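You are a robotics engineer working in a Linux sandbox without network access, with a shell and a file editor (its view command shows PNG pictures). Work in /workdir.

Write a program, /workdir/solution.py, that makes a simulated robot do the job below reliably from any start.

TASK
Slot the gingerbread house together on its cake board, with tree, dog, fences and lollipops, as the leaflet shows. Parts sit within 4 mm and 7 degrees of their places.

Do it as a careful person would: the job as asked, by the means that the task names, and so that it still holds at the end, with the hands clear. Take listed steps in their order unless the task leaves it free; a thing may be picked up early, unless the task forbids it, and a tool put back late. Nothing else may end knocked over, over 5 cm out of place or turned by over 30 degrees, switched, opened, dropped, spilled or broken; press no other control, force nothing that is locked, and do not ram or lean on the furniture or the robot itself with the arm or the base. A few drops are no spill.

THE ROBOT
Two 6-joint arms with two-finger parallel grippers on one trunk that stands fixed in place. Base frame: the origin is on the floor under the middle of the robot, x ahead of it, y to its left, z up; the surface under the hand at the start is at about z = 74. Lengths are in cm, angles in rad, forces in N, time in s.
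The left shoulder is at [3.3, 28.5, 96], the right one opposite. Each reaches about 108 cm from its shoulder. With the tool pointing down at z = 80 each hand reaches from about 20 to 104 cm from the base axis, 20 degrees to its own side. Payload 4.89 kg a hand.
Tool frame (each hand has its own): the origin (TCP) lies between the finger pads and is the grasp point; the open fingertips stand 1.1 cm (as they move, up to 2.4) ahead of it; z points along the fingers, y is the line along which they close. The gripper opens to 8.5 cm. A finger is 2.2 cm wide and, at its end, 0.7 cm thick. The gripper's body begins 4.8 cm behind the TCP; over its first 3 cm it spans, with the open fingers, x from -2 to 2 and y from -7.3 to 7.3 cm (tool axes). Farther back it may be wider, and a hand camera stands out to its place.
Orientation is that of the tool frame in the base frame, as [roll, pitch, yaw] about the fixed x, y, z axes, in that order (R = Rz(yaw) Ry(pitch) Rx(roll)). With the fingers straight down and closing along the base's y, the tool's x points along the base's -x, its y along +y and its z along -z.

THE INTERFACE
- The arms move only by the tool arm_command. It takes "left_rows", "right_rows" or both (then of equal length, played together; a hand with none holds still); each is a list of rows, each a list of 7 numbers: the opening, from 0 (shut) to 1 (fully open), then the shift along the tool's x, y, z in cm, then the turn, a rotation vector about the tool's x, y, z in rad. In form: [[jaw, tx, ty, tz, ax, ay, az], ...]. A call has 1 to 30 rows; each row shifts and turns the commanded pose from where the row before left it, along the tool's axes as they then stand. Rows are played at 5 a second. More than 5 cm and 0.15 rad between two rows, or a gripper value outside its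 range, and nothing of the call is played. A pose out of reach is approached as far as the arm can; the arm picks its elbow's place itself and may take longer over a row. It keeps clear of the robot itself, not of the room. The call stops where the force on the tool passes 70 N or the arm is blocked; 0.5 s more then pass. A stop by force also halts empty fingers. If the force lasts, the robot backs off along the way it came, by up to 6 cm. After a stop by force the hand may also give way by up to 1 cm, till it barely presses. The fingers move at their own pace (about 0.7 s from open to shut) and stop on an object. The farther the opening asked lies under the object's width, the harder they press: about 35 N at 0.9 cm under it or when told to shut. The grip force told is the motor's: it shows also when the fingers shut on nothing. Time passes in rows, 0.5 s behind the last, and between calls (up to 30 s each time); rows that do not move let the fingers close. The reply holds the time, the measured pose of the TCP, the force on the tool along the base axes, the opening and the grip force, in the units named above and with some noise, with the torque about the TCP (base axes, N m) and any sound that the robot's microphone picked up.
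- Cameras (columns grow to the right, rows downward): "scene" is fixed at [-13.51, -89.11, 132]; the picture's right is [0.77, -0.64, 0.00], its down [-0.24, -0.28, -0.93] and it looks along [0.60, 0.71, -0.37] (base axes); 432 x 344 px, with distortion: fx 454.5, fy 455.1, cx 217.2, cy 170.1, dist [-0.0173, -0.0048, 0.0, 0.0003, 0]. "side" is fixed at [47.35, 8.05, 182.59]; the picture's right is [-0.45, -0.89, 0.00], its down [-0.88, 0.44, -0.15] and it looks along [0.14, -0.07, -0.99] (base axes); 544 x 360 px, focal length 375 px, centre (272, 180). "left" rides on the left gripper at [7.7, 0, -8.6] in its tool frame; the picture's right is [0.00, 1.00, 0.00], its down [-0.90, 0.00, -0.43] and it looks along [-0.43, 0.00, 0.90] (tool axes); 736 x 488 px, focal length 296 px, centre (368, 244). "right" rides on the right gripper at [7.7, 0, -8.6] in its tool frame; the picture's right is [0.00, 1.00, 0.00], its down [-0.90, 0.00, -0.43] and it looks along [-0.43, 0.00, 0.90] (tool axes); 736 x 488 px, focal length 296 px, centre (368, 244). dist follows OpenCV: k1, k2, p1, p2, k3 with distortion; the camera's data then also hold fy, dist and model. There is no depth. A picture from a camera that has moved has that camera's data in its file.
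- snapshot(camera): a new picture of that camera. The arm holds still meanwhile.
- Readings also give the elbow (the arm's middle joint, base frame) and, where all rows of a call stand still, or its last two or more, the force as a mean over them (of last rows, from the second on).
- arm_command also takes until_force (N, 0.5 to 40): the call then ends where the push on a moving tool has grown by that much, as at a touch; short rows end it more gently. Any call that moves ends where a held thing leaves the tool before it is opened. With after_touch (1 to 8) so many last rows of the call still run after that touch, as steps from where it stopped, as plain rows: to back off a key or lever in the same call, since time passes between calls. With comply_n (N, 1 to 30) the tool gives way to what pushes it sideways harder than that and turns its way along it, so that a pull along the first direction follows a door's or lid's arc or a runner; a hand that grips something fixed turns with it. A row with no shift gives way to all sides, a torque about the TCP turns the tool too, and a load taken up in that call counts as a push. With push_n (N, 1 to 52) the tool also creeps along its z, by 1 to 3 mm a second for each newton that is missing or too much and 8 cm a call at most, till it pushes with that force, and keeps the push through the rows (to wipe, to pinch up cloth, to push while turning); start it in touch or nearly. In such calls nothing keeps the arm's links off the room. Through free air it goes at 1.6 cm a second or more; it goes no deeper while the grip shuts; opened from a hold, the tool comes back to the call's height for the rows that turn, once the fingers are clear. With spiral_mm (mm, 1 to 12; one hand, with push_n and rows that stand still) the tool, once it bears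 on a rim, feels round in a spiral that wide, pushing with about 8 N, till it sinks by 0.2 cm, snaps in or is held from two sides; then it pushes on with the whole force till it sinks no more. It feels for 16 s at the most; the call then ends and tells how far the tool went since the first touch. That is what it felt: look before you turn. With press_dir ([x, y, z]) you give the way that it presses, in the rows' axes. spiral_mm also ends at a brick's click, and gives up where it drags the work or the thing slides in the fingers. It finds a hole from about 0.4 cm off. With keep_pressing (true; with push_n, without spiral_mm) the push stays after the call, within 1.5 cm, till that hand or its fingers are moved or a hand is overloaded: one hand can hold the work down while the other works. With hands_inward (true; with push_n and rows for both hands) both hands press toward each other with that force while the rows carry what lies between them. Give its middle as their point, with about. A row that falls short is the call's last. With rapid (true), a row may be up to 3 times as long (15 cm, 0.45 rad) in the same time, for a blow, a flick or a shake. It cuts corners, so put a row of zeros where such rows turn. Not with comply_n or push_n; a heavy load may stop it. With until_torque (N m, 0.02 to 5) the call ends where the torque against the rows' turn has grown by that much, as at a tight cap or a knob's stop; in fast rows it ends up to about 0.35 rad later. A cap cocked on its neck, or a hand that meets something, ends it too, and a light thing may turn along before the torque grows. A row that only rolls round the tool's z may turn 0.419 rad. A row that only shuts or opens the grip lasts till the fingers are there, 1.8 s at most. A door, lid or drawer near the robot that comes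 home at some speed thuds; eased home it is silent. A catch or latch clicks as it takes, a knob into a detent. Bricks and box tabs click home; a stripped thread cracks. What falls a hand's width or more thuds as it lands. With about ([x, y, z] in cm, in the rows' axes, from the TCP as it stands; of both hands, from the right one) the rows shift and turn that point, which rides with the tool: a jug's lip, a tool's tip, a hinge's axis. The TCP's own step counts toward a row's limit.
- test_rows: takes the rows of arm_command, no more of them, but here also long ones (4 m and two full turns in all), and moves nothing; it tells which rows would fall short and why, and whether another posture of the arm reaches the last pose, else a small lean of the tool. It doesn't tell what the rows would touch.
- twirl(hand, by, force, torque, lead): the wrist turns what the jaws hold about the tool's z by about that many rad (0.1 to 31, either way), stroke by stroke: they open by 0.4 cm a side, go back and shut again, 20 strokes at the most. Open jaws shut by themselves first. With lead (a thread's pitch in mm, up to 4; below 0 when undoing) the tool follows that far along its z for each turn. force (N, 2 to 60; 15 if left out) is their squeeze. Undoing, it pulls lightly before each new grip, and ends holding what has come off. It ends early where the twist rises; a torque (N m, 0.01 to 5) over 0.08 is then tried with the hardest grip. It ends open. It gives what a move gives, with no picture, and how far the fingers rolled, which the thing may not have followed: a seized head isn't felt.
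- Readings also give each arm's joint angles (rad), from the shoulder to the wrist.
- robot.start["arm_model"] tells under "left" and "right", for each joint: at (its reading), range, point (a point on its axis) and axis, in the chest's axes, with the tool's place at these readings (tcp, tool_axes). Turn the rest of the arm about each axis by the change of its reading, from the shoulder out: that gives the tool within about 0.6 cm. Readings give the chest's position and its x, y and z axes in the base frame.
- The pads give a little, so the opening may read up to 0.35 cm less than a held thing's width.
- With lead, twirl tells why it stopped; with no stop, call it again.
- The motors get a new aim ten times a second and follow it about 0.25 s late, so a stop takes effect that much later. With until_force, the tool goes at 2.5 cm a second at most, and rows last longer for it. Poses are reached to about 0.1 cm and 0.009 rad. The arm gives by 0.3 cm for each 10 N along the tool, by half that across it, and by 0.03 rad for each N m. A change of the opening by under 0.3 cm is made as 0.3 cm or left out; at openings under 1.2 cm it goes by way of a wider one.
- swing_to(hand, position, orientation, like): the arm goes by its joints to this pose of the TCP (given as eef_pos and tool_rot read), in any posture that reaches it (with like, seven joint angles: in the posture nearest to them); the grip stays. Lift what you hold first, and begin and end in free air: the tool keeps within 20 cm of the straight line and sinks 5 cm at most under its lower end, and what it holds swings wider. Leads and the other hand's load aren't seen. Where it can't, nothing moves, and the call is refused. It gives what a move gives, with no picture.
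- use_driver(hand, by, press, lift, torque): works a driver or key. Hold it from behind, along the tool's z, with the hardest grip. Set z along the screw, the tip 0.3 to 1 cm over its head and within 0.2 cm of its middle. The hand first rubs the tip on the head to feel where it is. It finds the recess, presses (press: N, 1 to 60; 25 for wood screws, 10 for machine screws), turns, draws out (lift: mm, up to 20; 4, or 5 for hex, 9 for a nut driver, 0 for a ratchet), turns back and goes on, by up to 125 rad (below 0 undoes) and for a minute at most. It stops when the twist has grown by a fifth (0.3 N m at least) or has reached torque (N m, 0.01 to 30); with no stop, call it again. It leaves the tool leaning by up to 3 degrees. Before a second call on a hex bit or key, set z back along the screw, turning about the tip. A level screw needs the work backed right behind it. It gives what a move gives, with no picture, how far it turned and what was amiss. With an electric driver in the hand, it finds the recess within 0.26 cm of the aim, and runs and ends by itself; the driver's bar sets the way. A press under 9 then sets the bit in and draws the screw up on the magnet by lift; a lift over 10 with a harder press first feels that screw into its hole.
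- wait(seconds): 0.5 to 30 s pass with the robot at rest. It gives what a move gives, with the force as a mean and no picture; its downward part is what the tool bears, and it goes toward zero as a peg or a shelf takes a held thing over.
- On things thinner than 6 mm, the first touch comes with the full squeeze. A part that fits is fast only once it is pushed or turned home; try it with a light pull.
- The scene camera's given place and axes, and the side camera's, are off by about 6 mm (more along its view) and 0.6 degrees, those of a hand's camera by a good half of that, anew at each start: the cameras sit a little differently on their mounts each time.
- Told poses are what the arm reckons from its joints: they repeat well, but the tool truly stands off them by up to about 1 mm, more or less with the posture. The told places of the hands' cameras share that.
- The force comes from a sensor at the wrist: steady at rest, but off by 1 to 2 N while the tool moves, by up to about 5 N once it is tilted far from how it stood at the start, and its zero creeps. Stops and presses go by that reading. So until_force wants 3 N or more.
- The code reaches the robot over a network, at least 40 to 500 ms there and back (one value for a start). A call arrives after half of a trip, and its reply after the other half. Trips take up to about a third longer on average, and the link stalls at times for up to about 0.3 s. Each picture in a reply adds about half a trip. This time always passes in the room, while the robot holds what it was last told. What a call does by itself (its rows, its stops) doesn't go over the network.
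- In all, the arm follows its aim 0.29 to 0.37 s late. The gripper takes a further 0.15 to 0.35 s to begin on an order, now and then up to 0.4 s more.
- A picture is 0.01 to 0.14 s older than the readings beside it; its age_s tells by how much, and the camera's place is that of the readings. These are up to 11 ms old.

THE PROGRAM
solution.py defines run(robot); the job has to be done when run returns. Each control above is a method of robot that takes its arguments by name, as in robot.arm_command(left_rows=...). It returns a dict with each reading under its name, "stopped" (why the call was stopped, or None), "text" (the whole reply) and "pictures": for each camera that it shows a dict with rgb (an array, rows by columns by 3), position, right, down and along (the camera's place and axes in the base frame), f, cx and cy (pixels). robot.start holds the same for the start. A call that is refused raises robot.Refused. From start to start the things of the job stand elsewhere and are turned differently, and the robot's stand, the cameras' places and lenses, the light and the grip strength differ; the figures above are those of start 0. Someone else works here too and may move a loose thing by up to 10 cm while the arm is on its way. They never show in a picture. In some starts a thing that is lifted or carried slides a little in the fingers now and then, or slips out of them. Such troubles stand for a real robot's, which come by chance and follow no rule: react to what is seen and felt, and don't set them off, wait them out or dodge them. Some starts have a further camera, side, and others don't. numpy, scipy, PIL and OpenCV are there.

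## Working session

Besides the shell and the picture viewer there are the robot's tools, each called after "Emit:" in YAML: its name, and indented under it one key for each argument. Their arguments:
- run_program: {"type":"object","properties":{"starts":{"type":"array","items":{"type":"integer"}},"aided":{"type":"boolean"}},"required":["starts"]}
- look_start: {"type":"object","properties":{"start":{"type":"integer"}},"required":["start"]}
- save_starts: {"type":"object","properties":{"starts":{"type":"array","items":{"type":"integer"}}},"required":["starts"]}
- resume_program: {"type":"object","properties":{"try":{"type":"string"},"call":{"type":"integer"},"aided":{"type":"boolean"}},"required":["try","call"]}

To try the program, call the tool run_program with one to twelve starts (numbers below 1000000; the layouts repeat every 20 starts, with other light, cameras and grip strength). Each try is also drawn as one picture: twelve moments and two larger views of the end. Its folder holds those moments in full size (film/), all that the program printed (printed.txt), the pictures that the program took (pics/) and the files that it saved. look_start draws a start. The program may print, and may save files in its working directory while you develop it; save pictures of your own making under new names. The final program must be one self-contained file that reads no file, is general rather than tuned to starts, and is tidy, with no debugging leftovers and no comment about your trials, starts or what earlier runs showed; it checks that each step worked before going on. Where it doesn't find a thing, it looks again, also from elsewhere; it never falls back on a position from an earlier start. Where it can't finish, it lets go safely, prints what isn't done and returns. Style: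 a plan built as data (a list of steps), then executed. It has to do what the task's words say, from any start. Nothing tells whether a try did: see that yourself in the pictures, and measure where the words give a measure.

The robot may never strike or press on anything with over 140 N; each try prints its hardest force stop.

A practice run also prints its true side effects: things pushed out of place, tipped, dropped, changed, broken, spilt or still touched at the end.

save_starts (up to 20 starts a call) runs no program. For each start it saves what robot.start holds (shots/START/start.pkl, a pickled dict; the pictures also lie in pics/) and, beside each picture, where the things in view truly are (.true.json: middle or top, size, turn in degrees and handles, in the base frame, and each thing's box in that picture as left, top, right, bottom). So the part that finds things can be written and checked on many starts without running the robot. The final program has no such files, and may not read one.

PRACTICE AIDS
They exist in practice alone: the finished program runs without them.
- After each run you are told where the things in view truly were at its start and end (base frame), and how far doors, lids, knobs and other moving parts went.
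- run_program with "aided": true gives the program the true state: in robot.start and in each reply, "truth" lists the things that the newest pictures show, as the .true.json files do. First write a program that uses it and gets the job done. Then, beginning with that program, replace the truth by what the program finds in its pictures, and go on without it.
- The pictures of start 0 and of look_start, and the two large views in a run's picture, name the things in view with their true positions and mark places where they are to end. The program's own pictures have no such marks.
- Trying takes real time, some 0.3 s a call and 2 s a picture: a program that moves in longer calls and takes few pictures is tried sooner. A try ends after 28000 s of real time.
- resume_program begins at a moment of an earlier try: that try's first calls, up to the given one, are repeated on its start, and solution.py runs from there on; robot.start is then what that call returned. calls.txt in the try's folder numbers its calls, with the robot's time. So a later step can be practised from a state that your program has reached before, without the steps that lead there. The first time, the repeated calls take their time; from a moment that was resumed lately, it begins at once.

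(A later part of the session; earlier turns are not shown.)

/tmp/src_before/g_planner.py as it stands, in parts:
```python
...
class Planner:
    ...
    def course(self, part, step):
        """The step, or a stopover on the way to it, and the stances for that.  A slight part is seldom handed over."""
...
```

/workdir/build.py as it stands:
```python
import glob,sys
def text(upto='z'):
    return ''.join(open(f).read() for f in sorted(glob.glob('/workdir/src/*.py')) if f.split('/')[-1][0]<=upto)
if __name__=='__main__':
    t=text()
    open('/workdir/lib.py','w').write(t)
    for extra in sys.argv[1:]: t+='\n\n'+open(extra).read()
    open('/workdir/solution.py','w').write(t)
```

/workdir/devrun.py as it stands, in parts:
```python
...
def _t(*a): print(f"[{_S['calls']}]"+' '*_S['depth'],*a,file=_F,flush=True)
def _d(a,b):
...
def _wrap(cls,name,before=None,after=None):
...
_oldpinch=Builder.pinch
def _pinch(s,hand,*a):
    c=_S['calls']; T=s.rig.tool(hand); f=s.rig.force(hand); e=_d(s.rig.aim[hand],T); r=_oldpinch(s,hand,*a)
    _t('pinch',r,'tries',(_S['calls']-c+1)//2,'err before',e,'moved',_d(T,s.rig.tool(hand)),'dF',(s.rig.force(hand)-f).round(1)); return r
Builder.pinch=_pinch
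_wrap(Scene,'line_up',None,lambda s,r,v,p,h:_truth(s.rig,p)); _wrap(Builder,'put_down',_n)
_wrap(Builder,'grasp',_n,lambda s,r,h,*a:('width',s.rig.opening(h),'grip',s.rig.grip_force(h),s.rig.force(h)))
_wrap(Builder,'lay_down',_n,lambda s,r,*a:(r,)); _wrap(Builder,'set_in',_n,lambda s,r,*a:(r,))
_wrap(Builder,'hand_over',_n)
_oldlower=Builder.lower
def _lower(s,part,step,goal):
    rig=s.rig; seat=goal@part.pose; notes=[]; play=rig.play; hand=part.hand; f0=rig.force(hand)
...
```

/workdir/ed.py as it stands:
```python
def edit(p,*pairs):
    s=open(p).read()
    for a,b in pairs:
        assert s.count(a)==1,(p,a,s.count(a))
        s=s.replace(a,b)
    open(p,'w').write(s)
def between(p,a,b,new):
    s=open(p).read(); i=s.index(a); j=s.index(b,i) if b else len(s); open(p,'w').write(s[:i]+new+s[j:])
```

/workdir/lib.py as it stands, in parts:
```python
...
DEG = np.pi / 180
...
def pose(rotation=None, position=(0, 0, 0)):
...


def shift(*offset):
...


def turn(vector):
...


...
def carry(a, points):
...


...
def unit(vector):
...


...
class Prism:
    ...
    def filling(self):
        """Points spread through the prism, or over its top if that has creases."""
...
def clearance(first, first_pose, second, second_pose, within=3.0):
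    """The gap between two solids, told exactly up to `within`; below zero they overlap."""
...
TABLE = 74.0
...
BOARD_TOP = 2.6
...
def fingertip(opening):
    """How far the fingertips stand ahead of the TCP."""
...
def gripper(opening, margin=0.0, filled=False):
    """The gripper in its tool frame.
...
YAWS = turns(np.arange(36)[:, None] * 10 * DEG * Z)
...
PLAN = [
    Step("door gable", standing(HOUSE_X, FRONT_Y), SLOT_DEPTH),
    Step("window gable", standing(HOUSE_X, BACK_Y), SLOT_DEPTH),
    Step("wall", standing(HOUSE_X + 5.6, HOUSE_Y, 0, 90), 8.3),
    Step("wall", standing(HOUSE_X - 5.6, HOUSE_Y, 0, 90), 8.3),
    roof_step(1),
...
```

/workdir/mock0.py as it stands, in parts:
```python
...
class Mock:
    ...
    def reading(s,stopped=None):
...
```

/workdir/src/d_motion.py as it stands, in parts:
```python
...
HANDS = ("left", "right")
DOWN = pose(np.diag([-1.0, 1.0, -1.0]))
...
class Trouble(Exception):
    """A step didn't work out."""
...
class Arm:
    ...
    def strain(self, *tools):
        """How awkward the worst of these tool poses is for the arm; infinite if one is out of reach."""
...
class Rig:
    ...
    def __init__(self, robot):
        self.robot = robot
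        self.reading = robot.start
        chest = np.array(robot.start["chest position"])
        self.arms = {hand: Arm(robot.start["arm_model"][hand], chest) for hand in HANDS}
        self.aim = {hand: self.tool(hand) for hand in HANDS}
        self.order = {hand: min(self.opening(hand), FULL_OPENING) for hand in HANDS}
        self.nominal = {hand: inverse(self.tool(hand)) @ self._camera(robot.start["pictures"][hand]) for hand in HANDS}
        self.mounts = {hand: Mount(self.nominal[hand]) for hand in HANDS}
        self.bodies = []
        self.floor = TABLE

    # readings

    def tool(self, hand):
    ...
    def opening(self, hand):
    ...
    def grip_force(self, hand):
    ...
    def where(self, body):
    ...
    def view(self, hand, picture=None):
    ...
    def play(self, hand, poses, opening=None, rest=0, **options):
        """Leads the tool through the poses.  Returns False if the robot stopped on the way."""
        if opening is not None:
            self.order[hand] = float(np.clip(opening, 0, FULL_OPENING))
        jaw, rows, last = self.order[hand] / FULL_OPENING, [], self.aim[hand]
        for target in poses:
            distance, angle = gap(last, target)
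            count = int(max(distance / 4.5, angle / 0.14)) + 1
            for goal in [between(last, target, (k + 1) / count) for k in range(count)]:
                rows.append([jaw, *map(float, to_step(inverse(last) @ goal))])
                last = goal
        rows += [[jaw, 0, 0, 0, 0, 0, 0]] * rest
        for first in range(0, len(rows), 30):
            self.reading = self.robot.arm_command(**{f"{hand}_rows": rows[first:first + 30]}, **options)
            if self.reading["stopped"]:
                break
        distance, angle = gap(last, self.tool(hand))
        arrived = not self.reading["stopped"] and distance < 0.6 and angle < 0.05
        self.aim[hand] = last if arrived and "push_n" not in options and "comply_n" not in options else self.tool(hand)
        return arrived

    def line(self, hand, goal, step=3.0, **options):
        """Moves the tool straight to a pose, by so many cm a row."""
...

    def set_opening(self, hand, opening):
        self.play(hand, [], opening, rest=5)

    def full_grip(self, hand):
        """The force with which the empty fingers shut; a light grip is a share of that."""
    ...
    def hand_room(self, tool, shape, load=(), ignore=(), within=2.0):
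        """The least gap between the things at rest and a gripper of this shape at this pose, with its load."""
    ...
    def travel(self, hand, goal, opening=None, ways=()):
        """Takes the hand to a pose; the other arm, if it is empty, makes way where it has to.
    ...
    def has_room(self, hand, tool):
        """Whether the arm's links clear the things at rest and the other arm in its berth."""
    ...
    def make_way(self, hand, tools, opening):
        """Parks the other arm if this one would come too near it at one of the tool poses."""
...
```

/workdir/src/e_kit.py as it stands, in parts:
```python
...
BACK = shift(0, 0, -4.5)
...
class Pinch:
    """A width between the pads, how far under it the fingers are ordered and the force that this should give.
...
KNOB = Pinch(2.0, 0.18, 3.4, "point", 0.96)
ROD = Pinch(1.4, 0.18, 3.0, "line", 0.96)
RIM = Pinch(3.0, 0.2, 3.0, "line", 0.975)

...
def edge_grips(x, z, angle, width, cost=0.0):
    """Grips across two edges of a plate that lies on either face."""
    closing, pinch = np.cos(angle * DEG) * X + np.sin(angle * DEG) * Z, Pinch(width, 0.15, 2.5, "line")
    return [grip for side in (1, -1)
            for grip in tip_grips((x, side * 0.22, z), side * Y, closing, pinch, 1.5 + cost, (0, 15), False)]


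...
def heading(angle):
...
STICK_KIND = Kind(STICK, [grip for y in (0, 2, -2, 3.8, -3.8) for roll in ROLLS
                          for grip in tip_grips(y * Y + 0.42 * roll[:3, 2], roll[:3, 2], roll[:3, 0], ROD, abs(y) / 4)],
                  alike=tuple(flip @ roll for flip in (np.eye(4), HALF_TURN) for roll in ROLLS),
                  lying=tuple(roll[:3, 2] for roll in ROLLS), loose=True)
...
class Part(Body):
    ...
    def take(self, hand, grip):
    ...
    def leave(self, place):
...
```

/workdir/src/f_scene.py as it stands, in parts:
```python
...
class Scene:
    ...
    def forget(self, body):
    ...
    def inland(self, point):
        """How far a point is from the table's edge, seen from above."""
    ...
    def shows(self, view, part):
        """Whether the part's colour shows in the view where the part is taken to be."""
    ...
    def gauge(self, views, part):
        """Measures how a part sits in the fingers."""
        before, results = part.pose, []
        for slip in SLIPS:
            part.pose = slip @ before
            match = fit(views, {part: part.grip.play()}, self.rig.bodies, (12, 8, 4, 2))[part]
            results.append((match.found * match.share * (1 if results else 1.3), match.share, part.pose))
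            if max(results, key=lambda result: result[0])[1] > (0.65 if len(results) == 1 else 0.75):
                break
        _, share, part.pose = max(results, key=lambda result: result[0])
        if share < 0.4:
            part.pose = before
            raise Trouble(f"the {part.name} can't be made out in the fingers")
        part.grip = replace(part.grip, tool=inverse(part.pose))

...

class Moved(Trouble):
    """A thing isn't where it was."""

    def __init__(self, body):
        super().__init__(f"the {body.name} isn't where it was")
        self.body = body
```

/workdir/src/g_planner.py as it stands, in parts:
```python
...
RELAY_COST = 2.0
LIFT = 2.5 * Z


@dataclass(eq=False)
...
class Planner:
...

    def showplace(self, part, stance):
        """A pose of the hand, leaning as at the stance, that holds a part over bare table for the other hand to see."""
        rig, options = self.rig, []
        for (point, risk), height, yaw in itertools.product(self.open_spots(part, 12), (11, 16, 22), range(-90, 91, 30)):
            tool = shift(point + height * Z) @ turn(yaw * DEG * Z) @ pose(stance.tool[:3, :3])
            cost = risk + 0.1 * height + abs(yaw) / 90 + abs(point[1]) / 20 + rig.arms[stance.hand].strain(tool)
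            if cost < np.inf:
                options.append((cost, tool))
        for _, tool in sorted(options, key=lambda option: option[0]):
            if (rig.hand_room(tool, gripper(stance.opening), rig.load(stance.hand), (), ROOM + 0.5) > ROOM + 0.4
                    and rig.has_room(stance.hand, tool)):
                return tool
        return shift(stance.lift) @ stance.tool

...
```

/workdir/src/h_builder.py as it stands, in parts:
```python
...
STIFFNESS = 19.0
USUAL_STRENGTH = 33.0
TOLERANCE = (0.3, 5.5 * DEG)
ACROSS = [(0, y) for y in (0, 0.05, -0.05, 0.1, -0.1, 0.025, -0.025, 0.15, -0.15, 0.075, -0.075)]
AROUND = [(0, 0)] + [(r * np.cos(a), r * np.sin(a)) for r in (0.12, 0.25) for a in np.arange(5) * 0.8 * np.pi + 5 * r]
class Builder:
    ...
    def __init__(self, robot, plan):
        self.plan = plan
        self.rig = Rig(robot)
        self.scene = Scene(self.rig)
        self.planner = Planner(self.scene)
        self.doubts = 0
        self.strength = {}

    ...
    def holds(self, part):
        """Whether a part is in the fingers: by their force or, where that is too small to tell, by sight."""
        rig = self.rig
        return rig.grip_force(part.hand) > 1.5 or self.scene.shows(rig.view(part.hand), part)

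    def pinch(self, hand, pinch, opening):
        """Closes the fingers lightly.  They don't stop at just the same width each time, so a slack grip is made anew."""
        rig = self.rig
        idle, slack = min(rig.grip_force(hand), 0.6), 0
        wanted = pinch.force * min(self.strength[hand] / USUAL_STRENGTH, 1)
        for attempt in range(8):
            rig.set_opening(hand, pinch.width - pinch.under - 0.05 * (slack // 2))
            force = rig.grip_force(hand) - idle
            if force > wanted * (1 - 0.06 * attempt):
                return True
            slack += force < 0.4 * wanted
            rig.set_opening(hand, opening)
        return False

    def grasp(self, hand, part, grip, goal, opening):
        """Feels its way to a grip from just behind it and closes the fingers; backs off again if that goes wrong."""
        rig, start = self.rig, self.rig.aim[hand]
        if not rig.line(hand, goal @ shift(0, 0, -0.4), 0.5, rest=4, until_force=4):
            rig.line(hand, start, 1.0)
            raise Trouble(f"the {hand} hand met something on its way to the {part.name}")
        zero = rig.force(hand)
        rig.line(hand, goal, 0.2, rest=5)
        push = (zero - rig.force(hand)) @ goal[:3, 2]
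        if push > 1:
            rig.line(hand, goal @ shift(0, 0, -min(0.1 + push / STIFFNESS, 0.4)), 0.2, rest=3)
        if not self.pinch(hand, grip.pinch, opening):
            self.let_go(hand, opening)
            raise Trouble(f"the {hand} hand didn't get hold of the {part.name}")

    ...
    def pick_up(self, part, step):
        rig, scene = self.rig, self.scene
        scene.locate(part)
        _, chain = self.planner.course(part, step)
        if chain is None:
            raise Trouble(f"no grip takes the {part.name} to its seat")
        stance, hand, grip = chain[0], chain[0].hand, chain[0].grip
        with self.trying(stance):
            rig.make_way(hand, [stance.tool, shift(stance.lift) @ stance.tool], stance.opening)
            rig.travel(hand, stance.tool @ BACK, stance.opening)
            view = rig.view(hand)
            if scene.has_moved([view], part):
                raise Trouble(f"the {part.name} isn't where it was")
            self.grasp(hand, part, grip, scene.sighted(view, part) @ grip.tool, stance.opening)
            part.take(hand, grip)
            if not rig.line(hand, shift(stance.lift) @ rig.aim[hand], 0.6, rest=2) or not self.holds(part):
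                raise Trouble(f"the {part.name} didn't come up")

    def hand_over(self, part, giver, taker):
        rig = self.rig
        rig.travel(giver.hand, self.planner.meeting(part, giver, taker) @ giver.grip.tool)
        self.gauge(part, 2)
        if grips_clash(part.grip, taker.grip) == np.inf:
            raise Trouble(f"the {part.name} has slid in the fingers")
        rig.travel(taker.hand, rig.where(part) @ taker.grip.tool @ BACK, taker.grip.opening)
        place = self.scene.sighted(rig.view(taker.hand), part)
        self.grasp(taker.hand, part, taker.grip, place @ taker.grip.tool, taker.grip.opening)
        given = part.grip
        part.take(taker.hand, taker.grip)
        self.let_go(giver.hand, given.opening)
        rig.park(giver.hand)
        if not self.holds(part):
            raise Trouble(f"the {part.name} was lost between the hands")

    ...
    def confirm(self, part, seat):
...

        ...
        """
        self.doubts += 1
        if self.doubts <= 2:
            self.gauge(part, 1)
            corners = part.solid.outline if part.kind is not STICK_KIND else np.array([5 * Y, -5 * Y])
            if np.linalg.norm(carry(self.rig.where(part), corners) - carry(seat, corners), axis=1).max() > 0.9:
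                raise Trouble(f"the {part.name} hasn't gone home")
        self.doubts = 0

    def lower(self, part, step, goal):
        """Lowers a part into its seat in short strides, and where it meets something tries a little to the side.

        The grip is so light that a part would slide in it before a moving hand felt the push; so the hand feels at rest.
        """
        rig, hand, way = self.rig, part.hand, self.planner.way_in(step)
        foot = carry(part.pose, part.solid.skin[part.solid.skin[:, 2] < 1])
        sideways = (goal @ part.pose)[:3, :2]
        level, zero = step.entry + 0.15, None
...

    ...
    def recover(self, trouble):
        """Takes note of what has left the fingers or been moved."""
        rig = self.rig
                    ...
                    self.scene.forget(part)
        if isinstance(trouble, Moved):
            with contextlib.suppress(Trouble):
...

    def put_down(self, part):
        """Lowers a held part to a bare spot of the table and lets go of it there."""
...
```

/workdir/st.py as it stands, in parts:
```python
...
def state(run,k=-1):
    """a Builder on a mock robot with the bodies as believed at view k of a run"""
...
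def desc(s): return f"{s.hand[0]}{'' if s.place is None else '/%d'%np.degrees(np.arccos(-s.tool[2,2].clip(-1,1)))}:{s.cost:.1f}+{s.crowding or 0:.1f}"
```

```bash
cd /workdir; python3 - <<'EOF'
from ed import *
edit('src/e_kit.py',
('ROD = Pinch(1.4, 0.18, 3.0, "line", 0.96)','ROD = Pinch(1.4, 0.11, 2.2, "line", 0.98)'),
('RIM = Pinch(3.0, 0.2, 3.0, "line", 0.975)','RIM = Pinch(3.0, 0.112, 2.0, "line", 0.99)'),
('Pinch(width, 0.15, 2.5, "line")','Pinch(width, 0.1, 2.0, "line")'))
edit('src/d_motion.py',
("""        self.floor = TABLE

    # readings""","""        self.floor = TABLE
        self.slipped = dict.fromkeys(HANDS, False)

    # readings"""),
("""            if self.reading["stopped"]:
                break
""","""            if self.reading["stopped"]:
                self.slipped[hand] |= "left the tool" in self.reading["stopped"]
                break
"""),
("""    def set_opening(self, hand, opening):
        self.play(hand, [], opening, rest=5)
""","""    def set_opening(self, hand, opening):
        self.slipped[hand] = False
        return self.play(hand, [], opening, rest=5)
"""))
between('src/h_builder.py','        """Whether a part is in the fingers:','    def grasp(self','''        """Whether a part is in the fingers: by their force or, where that is too small to tell, by sight."""
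        rig, hand = self.rig, part.hand
        return rig.grip_force(hand) > 1.5 or not rig.slipped[hand] and self.scene.shows(rig.view(hand), part)

    def pinch(self, hand, pinch, opening):
        """Closes the fingers lightly.  They don't stop at just the same width each time, so a slack grip is made anew.

        Where they feel nothing they are ordered further, but not so far under their reading that they squeeze hard.
        """
        rig = self.rig
        idle, order = min(rig.grip_force(hand), 0.6), pinch.width - pinch.under
        wanted = pinch.force * min(self.strength[hand] / USUAL_STRENGTH, 1)
        for attempt in range(16):
            closed = rig.set_opening(hand, order)
            force = rig.grip_force(hand) - idle
            if closed and force > max(wanted * 0.94 ** attempt, 0.8):
                return True
            if force < 0.5 and attempt:
                order = np.clip(rig.opening(hand) - SAFE_UNDER, order - 0.04, order)
            rig.set_opening(hand, opening)
        return False

''')
edit('src/h_builder.py',
("USUAL_STRENGTH = 33.0\n","USUAL_STRENGTH = 33.0\nSAFE_UNDER = 0.08\n"),
("        self.doubts = 0\n        self.strength","        self.doubts = self.unseen = 0\n        self.strength"),
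("""        if chain is None:
            raise Trouble(f"no grip takes the {part.name} to its seat")
""","""        if chain is None:
            self.draw_clear(part)
            raise Trouble(f"no grip had room to take the {part.name} to its seat")
"""),
("""    def hand_over(self""",'''    def draw_clear(self, part):
        """Puts the shut fingers on a part that lies too close to something and draws it away from there."""
        rig = self.rig
        for hand, tool, way in itertools.islice(self.planner.drags(part), 1):
            rig.make_way(hand, [tool, shift(way) @ tool], 0)
            rig.travel(hand, tool @ BACK, 0.1)
            rig.line(hand, tool @ shift(0, 0, -0.3), 0.5, rest=4, until_force=4)
            rig.play(hand, [], rest=6, push_n=4)
            rig.line(hand, shift(way) @ rig.aim[hand], 0.25, push_n=4)
            rig.line(hand, rig.aim[hand] @ BACK, 0.8)
            part.pose, part.packed = shift(way) @ part.pose, False

    def hand_over(self'''),
)
between('src/h_builder.py','        self.doubts += 1\n','    def lower(self','''        corners = part.solid.outline if part.kind is not STICK_KIND else np.array([5 * Y, -5 * Y])
        self.doubts, grip = self.doubts + 1, part.grip
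        for count in (1, 3):
            part.take(part.hand, grip)
            with contextlib.suppress(Trouble):
                self.gauge(part, count)
                off = np.linalg.norm(carry(self.rig.where(part), corners) - carry(seat, corners), axis=1).max()
                if off < 0.9 or self.doubts > 2:
                    self.doubts = 0
                    return
        raise Trouble(f"the {part.name} hasn't gone home")

''')
between('src/h_builder.py','        """Takes note of what has left','        if isinstance(trouble, Moved)','''        """Takes note of what has left the fingers or been moved, and puts down what can't be made out in them."""
        rig = self.rig
        self.unseen = (self.unseen + 1) * isinstance(trouble, Unseen)
        for part in self.scene.parts:
            if part.hand:
                rig.play(part.hand, [], rest=4)
                if not self.holds(part):
                    print(f"the {part.name} has left the fingers")
                    part.leave(rig.where(part))
                    self.scene.forget(part)
                elif self.unseen > 1:
                    self.put_down(part)
''')
edit('src/f_scene.py',
("""raise Trouble(f"the {part.name} can't be made out in the fingers")""","""raise Unseen(f"the {part.name} can't be made out in the fingers")"""),
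("""class Moved(Trouble):""",'''class Unseen(Trouble):
    """A held part doesn't show as it should."""


class Moved(Trouble):'''))
edit('src/g_planner.py',
("    def showplace(self",'''    def drags(self, part):
        """Ways to draw a lying part into the open, best first: the hand, its pose on top of the part and the shift."""
        rig, fingers = self.rig, gripper(0)
        heights = carry(part.pose, part.solid.outline)[:, 2]
        if np.ptp(heights) > 4 or heights.min() > TABLE + BOARD_TOP + 1:
            return

        def room(way):
            return min(clearance(part.solid, shift(way + 0.3 * Z) @ part.pose, body.solid, body.pose)
                       for body in rig.bodies if body.hand is None and body is not part)

        ways = [DRAG * heading(angle) for angle in range(0, 360, 20)]
        ways = [way for way in ways if room(way / 3) > min(room(0 * way), 1) - 0.1 and self.scene.inland(part.middle + way) > 5]
        ways.sort(key=lambda way: 0.1 * np.linalg.norm((part.middle + way)[:2] - (52, 0)) - room(way))
        top = carry(part.pose, part.solid.shown[0].filling.mean(0))
        for way, (ahead, lean), yaw in itertools.product(ways[:6], ((0, 0), (0.6, 0), (0.6, 20)), YAWS[::3]):
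            tool = shift(top + 8 * Z + ahead * unit(way)) @ turn(lean * DEG * unit(np.cross(Z, way))) @ yaw @ DOWN
            tool = shift(-(carry(tool, fingertip(0) * Z) - tool[:3, 3]) * (1, 1, 0)) @ tool
            for _ in range(6):
                tool = shift(-clearance(fingers, tool, part.solid, part.pose) * Z) @ tool
            sweep = [shift(share * way - 0.2 * Z) @ tool for share in (0, 0.5, 1)] + [tool @ BACK]
            if all(rig.hand_room(place, fingers, (), [part], 0.3) > 0.12 for place in sweep):
                for hand in sorted(HANDS, key=lambda hand: rig.arms[hand].strain(*sweep)):
                    if rig.arms[hand].strain(*sweep) < 1.5 and rig.has_room(hand, tool):
                        yield hand, tool, way

    def showplace(self'''),
("LIFT = 2.5 * Z\n","LIFT = 2.5 * Z\nDRAG = 3.0\n"))
edit('devrun.py',
("def _pinch(s,hand,*a):\n    c=_S['calls']; T=s.rig.tool(hand); f=s.rig.force(hand); e=_d(s.rig.aim[hand],T); r=_oldpinch(s,hand,*a)\n    _t('pinch',r,",
"""def _pinch(s,hand,*a):
    c=_S['calls']; T=s.rig.tool(hand); f=s.rig.force(hand); e=_d(s.rig.aim[hand],T); seq=[]; so=s.rig.set_opening
    def spy(h,o):
        r=so(h,o)
        if o<a[0].width: seq.append(f"{o:.2f}>{s.rig.opening(h)}/{s.rig.grip_force(h)}"+'!'*(not r))
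        return r
    s.rig.set_opening=spy
    try: r=_oldpinch(s,hand,*a)
    finally: del s.rig.set_opening
    _t('seq',*seq); _t('pinch',r,"""),
("_wrap(Builder,'hand_over',_n)","_wrap(Builder,'hand_over',_n); _wrap(Builder,'draw_clear',_n)"))
EOF
python3 build.py devrun.py; cat > t29.py <<'EOF'
from st import *
b=state('024_start0',170); p=b.scene.parts[12]; print(p.name,p.pose[2,:3])
t=time.time()
for k,(h,T,w) in zip(range(4),b.planner.drags(p)): print(h,T[:3,3].round(2),T[:3,2].round(2),T[:3,0].round(2),w.round(2),time.time()-t)
print(carry(p.pose,[0,0,5.9]))
h,T,w=next(b.planner.drags(p)); p.pose=shift(w)@p.pose
t=time.time(); g,c=b.planner.course(p,PLAN[-1]); print(c and [desc(s) for s in c],time.time()-t)
EOF
python3 t29.py
```

```text
yellow lollipop [0.971 0.113 0.212]
right [72.3  -9.86 79.43] [ 0.  0. -1.] [-1.  0.  0.] [-1.5  2.6  0. ] 0.07027673721313477
left [72.3  -9.86 79.43] [ 0.  0. -1.] [-1.  0.  0.] [-1.5  2.6  0. ] 0.07200145721435547
right [72.3  -9.86 79.43] [ 0.  0. -1.] [-0.87 -0.5   0.  ] [-1.5  2.6  0. ] 0.08667540550231934
left [72.3  -9.86 79.43] [ 0.  0. -1.] [-0.87 -0.5   0.  ] [-1.5  2.6  0. ] 0.0882718563079834
[72.36  -9.79  75.539]
None 12.681030988693237
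```

```bash
cd /workdir; python3 - <<'EOF'
from ed import *
edit('src/g_planner.py',
("""        ways.sort(key=lambda way: 0.1 * np.linalg.norm((part.middle + way)[:2] - (52, 0)) - room(way))
""","""        ways.sort(key=lambda way: 0.1 * np.linalg.norm((part.middle + way)[:2] - (52, 0))
                  - room(way) - 0.3 * abs(way @ part.pose[:3, 1]))
"""),
('''        """Ways to draw a lying part into the open, best first: the hand, its pose on top of the part and the shift."""''',
'''        """Ways to draw a lying part into the open, best first: the hand, its pose on top of the part and the shift.

        A part that has come to rest on its edge is drawn across it, so that it falls flat.
        """'''))
EOF
python3 build.py devrun.py; timeout 400 python3 mock1.py 9
```

```text
START 9 red lo[l/36:2.4+1.9 l/63:3.9+0.0] yellow[l/0:0.6+1.9 l/0:0.0+1.9 l/35:0.9+1.9 l/54:1.7+0.0] yellow[l/35:0.9+1.9 l/54:1.7+0.0]The gingerbread house is finished.
calls 546 pics 155 sim 1301 cpu 107
```

Emit:
run_program:
  starts: [0,5,9,11,14,16,17,18]
  aided: true

```text
start 0: the program ran to its end; ended at 2270 s after 894 calls; force stops 0; side effects: none; picture: runs/030_start0/film.png
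truly, at the start (base frame, cm): cake board middle [63.7, 10.2, 75.3], turned 9.0 degrees; window gable middle [82.9, 36.2, 81.1], turned -101.0 degrees; door gable middle [78.0, 37.2, 81.1], turned -101.0 degrees; gingerbread wall middle [68.2, 39.0, 78.0], turned -101.0 degrees; gingerbread wall middle [73.1, 38.1, 78.0], turned -101.0 degrees; roof panel middle [50.4, 34.9, 75.3], turned -167.0 degrees; roof panel middle [51.8, -26.2, 75.3], turned 152.0 degrees; peppermint stick middle [69.6, -30.9, 74.7], turned -101.0 degrees; forked tree half middle [74.5, -16.6, 78.7], turned -90.0 degrees; pointed tree half middle [74.5, -24.4, 79.2], turned -90.0 degrees; gingerbread dog middle [70.5, -20.3, 77.8], turned -90.0 degrees; gingerbread fence middle [66.5, -16.6, 76.7], turned -90.0 degrees; gingerbread fence middle [66.5, -24.4, 76.7], turned -90.0 degrees; red lollipop middle [86.7, -20.6, 74.5], turned 9.0 degrees; yellow lollipop middle [73.9, -8.4, 75.0], turned 42.0 degrees; biscuit rack middle [70.5, -20.5, 75.0], turned -90.0 degrees
truly, at the end (base frame, cm): cake board middle [63.7, 10.2, 75.3], turned 9.0 degrees; window gable middle [68.6, 17.8, 81.8], turned -171.0 degrees; door gable middle [69.9, 9.9, 81.8], turned -171.0 degrees; gingerbread wall middle [63.7, 12.9, 80.1], turned 99.0 degrees; gingerbread wall middle [74.7, 14.7, 80.1], turned 99.0 degrees; roof panel middle [73.5, 14.6, 86.9], turned -171.0 degrees; roof panel middle [64.9, 13.2, 86.9], turned -171.0 degrees; peppermint stick middle [69.2, 13.9, 89.3], turned 9.0 degrees; forked tree half middle [52.6, 13.6, 79.4], turned -171.0 degrees; pointed tree half middle [52.5, 13.6, 81.3], turned -81.0 degrees; gingerbread dog middle [56.5, 6.7, 78.6], turned 9.0 degrees; gingerbread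 fence middle [60.1, 1.3, 77.5], turned 9.0 degrees; gingerbread fence middle [53.4, 0.2, 77.5], turned -171.0 degrees; red lollipop middle [66.6, 2.7, 78.9], turned -171.0 degrees; yellow lollipop middle [75.2, 4.2, 78.9], turned 9.0 degrees
yellow lollipop: no grip had room to take the yellow lollipop to its seat
The gingerbread house is finished.

start 5: the program ran to its end; ended at 2401 s after 920 calls; force stops 0; side effects: none; picture: runs/030_start5/film.png
truly, at the start (base frame, cm): cake board middle [63.6, 2.4, 75.3], turned 176.0 degrees; window gable middle [77.7, 27.3, 81.1], turned -91.0 degrees; door gable middle [72.7, 27.4, 81.1], turned -91.0 degrees; gingerbread wall middle [62.7, 27.5, 78.0], turned -91.0 degrees; gingerbread wall middle [67.7, 27.4, 78.0], turned -91.0 degrees; roof panel middle [47.8, 26.7, 75.3], turned -58.0 degrees; roof panel middle [44.6, -32.8, 75.3], turned -156.0 degrees; peppermint stick middle [79.6, -21.8, 74.7], turned -5.0 degrees; forked tree half middle [69.5, -21.6, 78.7], turned -90.0 degrees; pointed tree half middle [69.5, -29.4, 79.2], turned -90.0 degrees; gingerbread dog middle [65.5, -25.3, 77.8], turned -90.0 degrees; gingerbread fence middle [61.5, -21.6, 76.7], turned -90.0 degrees; gingerbread fence middle [61.5, -29.4, 76.7], turned -90.0 degrees; red lollipop middle [44.6, -16.0, 74.5], turned 9.0 degrees; yellow lollipop middle [54.2, -29.5, 74.5], turned -14.0 degrees; biscuit rack middle [70.2, 27.4, 75.0], turned -91.0 degrees
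truly, at the end (base frame, cm): cake board middle [63.6, 2.4, 75.3], turned 176.0 degrees; window gable middle [57.0, -3.8, 81.8], turned -4.0 degrees; door gable middle [57.7, 4.1, 81.8], turned -4.0 degrees; gingerbread wall middle [63.0, -0.3, 80.1], turned -94.0 degrees; gingerbread wall middle [51.8, 0.6, 80.1], turned -94.0 degrees; roof panel middle [61.7, -0.2, 86.9], turned -4.0 degrees; roof panel middle [53.0, 0.6, 86.9], turned 176.0 degrees; peppermint stick middle [57.4, 0.2, 89.3], turned -4.0 degrees; forked tree half middle [73.7, -3.5, 79.4], turned 175.0 degrees; pointed tree half middle [73.8, -3.6, 81.3], turned -95.0 degrees; gingerbread dog middle [71.4, 4.1, 78.6], turned 176.0 degrees; gingerbread fence middle [69.2, 10.2, 77.5], turned -5.0 degrees; gingerbread fence middle [76.0, 9.7, 77.4], turned -4.0 degrees; red lollipop middle [62.6, 10.3, 78.9], turned -4.0 degrees; yellow lollipop middle [53.8, 11.1, 78.9], turned -5.0 degrees
wall: the wall isn't in its seat
The gingerbread house is finished.

start 9: the program ran to its end; ended at 3088 s after 1002 calls; force stops 0; side effects: none; picture: runs/030_start9/film.png
truly, at the start (base frame, cm): cake board middle [59.3, -0.2, 75.3], turned -89.0 degrees; window gable middle [75.3, 26.5, 81.1], turned -90.0 degrees; door gable middle [70.3, 26.6, 81.1], turned -90.0 degrees; gingerbread wall middle [60.3, 26.6, 78.0], turned -90.0 degrees; gingerbread wall middle [65.3, 26.6, 78.0], turned -90.0 degrees; roof panel middle [46.2, 39.3, 75.3], turned -164.0 degrees; roof panel middle [46.8, -37.0, 75.3], turned -10.0 degrees; peppermint stick middle [39.7, -4.8, 74.7], turned 171.0 degrees; forked tree half middle [72.5, -26.3, 78.7], turned -101.0 degrees; pointed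 tree half middle [71.1, -34.0, 79.2], turned -101.0 degrees; gingerbread dog middle [67.9, -29.2, 77.8], turned -101.0 degrees; gingerbread fence middle [64.7, -24.8, 76.7], turned -101.0 degrees; gingerbread fence middle [63.2, -32.5, 76.7], turned -101.0 degrees; red lollipop middle [49.4, -25.2, 74.5], turned -67.0 degrees; yellow lollipop middle [76.3, -14.7, 74.5], turned -99.0 degrees; biscuit rack middle [67.9, -29.4, 75.0], turned -101.0 degrees
truly, at the end (base frame, cm): cake board middle [59.3, -0.2, 75.3], turned -89.0 degrees; window gable middle [66.3, -6.0, 81.8], turned -89.0 degrees; door gable middle [58.3, -6.2, 81.8], turned -89.0 degrees; gingerbread wall middle [62.5, -11.7, 80.1], turned -178.0 degrees; gingerbread wall middle [62.1, -0.6, 80.1], turned 1.0 degrees; roof panel middle [62.2, -1.7, 86.9], turned -89.0 degrees; roof panel middle [62.3, -10.5, 86.9], turned 91.0 degrees; peppermint stick middle [62.3, -6.1, 89.3], turned 91.0 degrees; forked tree half middle [64.3, 10.4, 79.4], turned -88.0 degrees; pointed tree half middle [64.2, 10.4, 81.3], turned -179.0 degrees; gingerbread dog middle [57.0, 7.5, 78.6], turned -89.0 degrees; gingerbread fence middle [51.0, 4.6, 77.5], turned -89.0 degrees; gingerbread fence middle [50.8, 11.4, 77.5], turned -89.0 degrees; red lollipop middle [51.6, -2.0, 78.9], turned 93.0 degrees; yellow lollipop middle [54.7, -8.9, 77.1], turned 126.0 degrees
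yellow lollipop: the yellow lollipop hasn't gone home
the yellow lollipop has left the fingers
yellow lollipop: no grip had room to take the yellow lollipop to its seat
yellow lollipop: no grip had room to take the yellow lollipop to its seat
yellow lollipop: no grip had room to take the yellow lollipop to its seat
yellow lollipop: no grip had room to take the yellow lollipop to its seat
yellow lollipop: no grip had room to take the yellow lollipop to its seat
yellow lollipop: no grip had room to take the yellow lollipop to its seat
yellow lollipop: no grip had room to take the yellow lollipop to its seat
yellow lollipop: no grip had room to take the yellow lollipop to its seat
yellow lollipop: no grip had room to take the yellow lollipop to its seat
yellow lollipop: no grip had room to take the yellow lollipop to its seat
Stopping: the yellow lollipop can't be set in
Not done: yellow lollipop

start 11: the program ran to its end; ended at 2367 s after 854 calls; force stops 0; side effects: none; picture: runs/030_start11/film.png
truly, at the start (base frame, cm): cake board middle [66.8, -0.4, 75.3], turned -5.0 degrees; window gable middle [86.5, 25.7, 81.1], turned -95.0 degrees; door gable middle [81.5, 26.1, 81.1], turned -95.0 degrees; gingerbread wall middle [71.5, 26.9, 78.0], turned -95.0 degrees; gingerbread wall middle [76.5, 26.5, 78.0], turned -95.0 degrees; roof panel middle [57.3, 34.0, 75.3], turned -121.0 degrees; roof panel middle [51.4, -25.9, 75.3], turned -4.0 degrees; peppermint stick middle [88.4, -32.8, 74.7], turned 159.0 degrees; forked tree half middle [72.9, -21.8, 78.7], turned -85.0 degrees; pointed tree half middle [73.6, -29.6, 79.2], turned -85.0 degrees; gingerbread dog middle [69.2, -25.9, 77.8], turned -85.0 degrees; gingerbread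 fence middle [64.9, -22.6, 76.7], turned -85.0 degrees; gingerbread fence middle [65.6, -30.3, 76.7], turned -85.0 degrees; red lollipop middle [86.9, -22.5, 74.5], turned 101.0 degrees; yellow lollipop middle [73.9, -46.1, 74.5], turned 149.0 degrees; biscuit rack middle [69.3, -26.1, 75.0], turned -85.0 degrees
truly, at the end (base frame, cm): cake board middle [66.7, -0.4, 75.3], turned -5.0 degrees; window gable middle [73.3, 5.8, 81.8], turned 175.0 degrees; door gable middle [72.6, -2.1, 81.8], turned 175.0 degrees; gingerbread wall middle [67.4, 2.3, 80.1], turned 85.0 degrees; gingerbread wall middle [78.5, 1.4, 80.1], turned 85.0 degrees; roof panel middle [68.6, 2.4, 86.9], turned 175.0 degrees; roof panel middle [77.3, 1.5, 86.9], turned -5.0 degrees; peppermint stick middle [73.0, 1.9, 89.3], turned 175.0 degrees; forked tree half middle [56.7, 5.8, 79.4], turned 175.0 degrees; pointed tree half middle [56.6, 5.8, 81.3], turned 85.0 degrees; gingerbread dog middle [58.9, -1.9, 78.6], turned -5.0 degrees; gingerbread fence middle [54.2, -7.5, 77.5], turned -5.0 degrees; gingerbread fence middle [61.0, -8.1, 77.5], turned -5.0 degrees; red lollipop middle [67.6, -8.3, 78.9], turned 175.0 degrees; yellow lollipop middle [76.3, -9.1, 78.9], turned 175.0 degrees
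The gingerbread house is finished.

start 14: the program ran to its end; ended at 2512 s after 991 calls; force stops 0; side effects: none; picture: runs/030_start14/film.png
truly, at the start (base frame, cm): cake board middle [69.5, 7.2, 75.3], turned -6.0 degrees; window gable middle [83.1, 38.3, 81.1], turned -75.0 degrees; door gable middle [78.2, 36.9, 81.1], turned -75.0 degrees; gingerbread wall middle [68.6, 34.3, 78.0], turned -75.0 degrees; gingerbread wall middle [73.4, 35.6, 78.0], turned -75.0 degrees; roof panel middle [55.3, 33.7, 75.3], turned 2.0 degrees; roof panel middle [54.0, -22.5, 75.3], turned 166.0 degrees; peppermint stick middle [88.5, -36.3, 74.7], turned 146.0 degrees; forked tree half middle [76.7, -24.4, 78.7], turned -83.0 degrees; pointed tree half middle [77.7, -32.2, 79.2], turned -83.0 degrees; gingerbread dog middle [73.2, -28.6, 77.8], turned -83.0 degrees; gingerbread fence middle [68.8, -25.5, 76.7], turned -83.0 degrees; gingerbread fence middle [69.8, -33.2, 76.7], turned -83.0 degrees; red lollipop middle [90.1, -24.6, 74.5], turned -71.0 degrees; yellow lollipop middle [62.0, -36.7, 74.5], turned -11.0 degrees; biscuit rack middle [73.2, -28.8, 75.0], turned -83.0 degrees
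truly, at the end (base frame, cm): cake board middle [69.5, 7.2, 75.3], turned -6.0 degrees; window gable middle [76.2, 13.3, 81.8], turned -6.0 degrees; door gable middle [75.3, 5.4, 81.8], turned -6.0 degrees; gingerbread wall middle [81.3, 8.7, 80.1], turned -96.0 degrees; gingerbread wall middle [70.2, 10.0, 80.1], turned -96.0 degrees; roof panel middle [80.1, 9.0, 86.9], turned -6.0 degrees; roof panel middle [71.4, 9.9, 86.9], turned 174.0 degrees; peppermint stick middle [75.7, 9.3, 89.3], turned 174.0 degrees; forked tree half middle [59.6, 13.6, 79.4], turned -6.0 degrees; pointed tree half middle [59.6, 13.6, 81.3], turned -97.0 degrees; gingerbread dog middle [61.6, 5.9, 78.6], turned -6.0 degrees; gingerbread fence middle [63.6, -0.3, 77.5], turned -6.0 degrees; gingerbread fence middle [56.8, 0.4, 77.5], turned -6.0 degrees; red lollipop middle [70.2, -0.7, 78.9], turned 175.0 degrees; yellow lollipop middle [78.9, -1.6, 78.9], turned 174.0 degrees
pointed tree half: the right hand didn't get there: stopped in row 20 (right hand): the held thing left the tool; the commanded pose is now the measured one
the pointed tree half has left the fingers
pointed tree half: the pointed tree half wasn't found
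red lollipop: the red lollipop isn't in its seat
The gingerbread house is finished.

start 16: the program ran to its end; ended at 2442 s after 934 calls; force stops 0; side effects: none; picture: runs/030_start16/film.png
truly, at the start (base frame, cm): cake board middle [74.6, 2.0, 75.3], turned -89.0 degrees; window gable middle [94.1, 33.1, 81.1], turned -96.0 degrees; door gable middle [89.1, 33.6, 81.1], turned -96.0 degrees; gingerbread wall middle [79.2, 34.6, 78.0], turned -96.0 degrees; gingerbread wall middle [84.1, 34.1, 78.0], turned -96.0 degrees; roof panel middle [65.5, 31.2, 75.3], turned 6.0 degrees; roof panel middle [63.8, -31.6, 75.3], turned -66.0 degrees; peppermint stick middle [62.1, -18.1, 74.7], turned 80.0 degrees; forked tree half middle [88.9, -22.8, 78.7], turned -64.0 degrees; pointed tree half middle [92.3, -29.9, 79.2], turned -64.0 degrees; gingerbread dog middle [86.9, -27.9, 77.8], turned -64.0 degrees; gingerbread fence middle [81.7, -26.3, 76.7], turned -64.0 degrees; gingerbread fence middle [85.0, -33.3, 76.7], turned -64.0 degrees; red lollipop middle [97.1, -2.4, 74.5], turned -1.0 degrees; yellow lollipop middle [95.8, -11.3, 74.5], turned -98.0 degrees; biscuit rack middle [87.0, -28.1, 75.0], turned -64.0 degrees
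truly, at the end (base frame, cm): cake board middle [74.7, 2.0, 75.3], turned -89.0 degrees; window gable middle [81.5, -4.0, 81.8], turned 91.0 degrees; door gable middle [73.6, -4.1, 81.8], turned 91.0 degrees; gingerbread wall middle [77.6, -9.7, 80.1], turned -180.0 degrees; gingerbread wall middle [77.5, 1.5, 80.1], turned -179.0 degrees; roof panel middle [77.5, 0.4, 86.9], turned 91.0 degrees; roof panel middle [77.5, -8.4, 86.9], turned -89.0 degrees; peppermint stick middle [77.5, -4.0, 89.3], turned 91.0 degrees; forked tree half middle [79.7, 12.5, 79.4], turned -89.0 degrees; pointed tree half middle [79.8, 12.5, 81.3], turned 1.0 degrees; gingerbread dog middle [72.4, 9.6, 78.6], turned -90.0 degrees; gingerbread fence middle [66.4, 6.8, 77.5], turned 91.0 degrees; gingerbread fence middle [66.3, 13.6, 77.5], turned 91.0 degrees; red lollipop middle [66.9, 0.2, 78.9], turned 91.0 degrees; yellow lollipop middle [67.0, -8.5, 78.9], turned 90.0 degrees
yellow lollipop: the yellow lollipop isn't in its seat
The gingerbread house is finished.

start 17: the program ran to its end; ended at 2534 s after 920 calls; force stops 0; side effects: none; picture: runs/030_start17/film.png
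truly, at the start (base frame, cm): cake board middle [70.3, 2.7, 75.3], turned -90.0 degrees; window gable middle [88.5, 36.9, 81.1], turned -74.0 degrees; door gable middle [83.7, 35.5, 81.1], turned -74.0 degrees; gingerbread wall middle [74.1, 32.7, 78.0], turned -74.0 degrees; gingerbread wall middle [78.9, 34.1, 78.0], turned -74.0 degrees; roof panel middle [58.6, 29.8, 75.3], turned -35.0 degrees; roof panel middle [55.1, -21.3, 75.3], turned 90.0 degrees; peppermint stick middle [72.0, -39.4, 74.7], turned 22.0 degrees; forked tree half middle [79.5, -21.6, 78.7], turned -90.0 degrees; pointed tree half middle [79.5, -29.4, 79.2], turned -90.0 degrees; gingerbread dog middle [75.5, -25.3, 77.8], turned -90.0 degrees; gingerbread fence middle [71.5, -21.6, 76.7], turned -90.0 degrees; gingerbread fence middle [71.5, -29.4, 76.7], turned -90.0 degrees; red lollipop middle [89.1, -25.2, 74.5], turned 159.0 degrees; yellow lollipop middle [98.0, -36.0, 74.5], turned -80.0 degrees; biscuit rack middle [75.5, -25.5, 75.0], turned -90.0 degrees
truly, at the end (base frame, cm): cake board middle [70.3, 2.6, 75.3], turned -90.0 degrees; window gable middle [77.1, -3.5, 81.8], turned -90.0 degrees; door gable middle [69.1, -3.5, 81.8], turned -90.0 degrees; gingerbread wall middle [73.1, 2.0, 80.1], turned 0.0 degrees; gingerbread wall middle [73.0, -9.2, 80.1], turned 0.0 degrees; roof panel middle [73.1, 0.9, 86.9], turned -90.0 degrees; roof panel middle [73.1, -7.9, 86.9], turned 90.0 degrees; peppermint stick middle [73.1, -3.5, 89.3], turned 90.0 degrees; forked tree half middle [75.6, 13.1, 79.4], turned -91.0 degrees; pointed tree half middle [75.6, 13.0, 81.3], turned -1.0 degrees; gingerbread dog middle [68.2, 10.3, 78.6], turned -90.0 degrees; gingerbread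 fence middle [62.1, 7.6, 77.5], turned -90.0 degrees; gingerbread fence middle [62.2, 14.5, 77.5], turned 90.0 degrees; red lollipop middle [62.5, 1.1, 78.9], turned 89.0 degrees; yellow lollipop middle [62.5, -7.6, 78.9], turned 89.0 degrees
wall: the wall isn't in its seat
yellow lollipop: the yellow lollipop hasn't gone home
The gingerbread house is finished.

start 18: the program ran to its end; ended at 2108 s after 825 calls; force stops 1, the hardest at 70 N; side effects: none; picture: runs/030_start18/film.png
truly, at the start (base frame, cm): cake board middle [58.7, 12.3, 75.3], turned 6.0 degrees; window gable middle [73.1, 36.4, 81.1], turned -100.0 degrees; door gable middle [68.2, 37.3, 81.1], turned -100.0 degrees; gingerbread wall middle [58.4, 39.1, 78.0], turned -100.0 degrees; gingerbread wall middle [63.3, 38.2, 78.0], turned -100.0 degrees; roof panel middle [48.3, 35.0, 75.3], turned -1.0 degrees; roof panel middle [45.8, -21.0, 75.3], turned -112.0 degrees; peppermint stick middle [76.3, -7.6, 74.7], turned -55.0 degrees; forked tree half middle [69.5, -16.6, 78.7], turned -90.0 degrees; pointed tree half middle [69.5, -24.4, 79.2], turned -90.0 degrees; gingerbread dog middle [65.5, -20.3, 77.8], turned -90.0 degrees; gingerbread fence middle [61.5, -16.6, 76.7], turned -90.0 degrees; gingerbread fence middle [61.5, -24.4, 76.7], turned -90.0 degrees; red lollipop middle [64.8, -35.2, 74.5], turned -64.0 degrees; yellow lollipop middle [48.1, -9.2, 74.5], turned 155.0 degrees; biscuit rack middle [65.5, -20.5, 75.0], turned -90.0 degrees
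truly, at the end (base frame, cm): cake board middle [58.7, 12.3, 75.3], turned 6.0 degrees; window gable middle [63.9, 19.6, 81.8], turned -174.0 degrees; door gable middle [64.7, 11.7, 81.8], turned -174.0 degrees; gingerbread wall middle [58.7, 15.1, 80.1], turned 96.0 degrees; gingerbread wall middle [69.8, 16.2, 80.1], turned 96.0 degrees; roof panel middle [59.9, 15.2, 86.9], turned 6.0 degrees; roof panel middle [68.7, 16.1, 86.9], turned -174.0 degrees; peppermint stick middle [64.3, 15.8, 89.3], turned 6.0 degrees; forked tree half middle [47.7, 16.4, 79.4], turned 5.0 degrees; pointed tree half middle [47.7, 16.4, 81.3], turned -84.0 degrees; gingerbread dog middle [51.3, 9.3, 78.6], turned 6.0 degrees; gingerbread fence middle [47.7, 2.9, 77.5], turned 6.0 degrees; gingerbread fence middle [54.5, 3.6, 77.5], turned 6.0 degrees; red lollipop middle [61.0, 4.7, 78.9], turned -174.0 degrees; yellow lollipop middle [69.8, 5.6, 78.9], turned -173.0 degrees
yellow lollipop: the right hand met something on its way to the yellow lollipop
The gingerbread house is finished.
```

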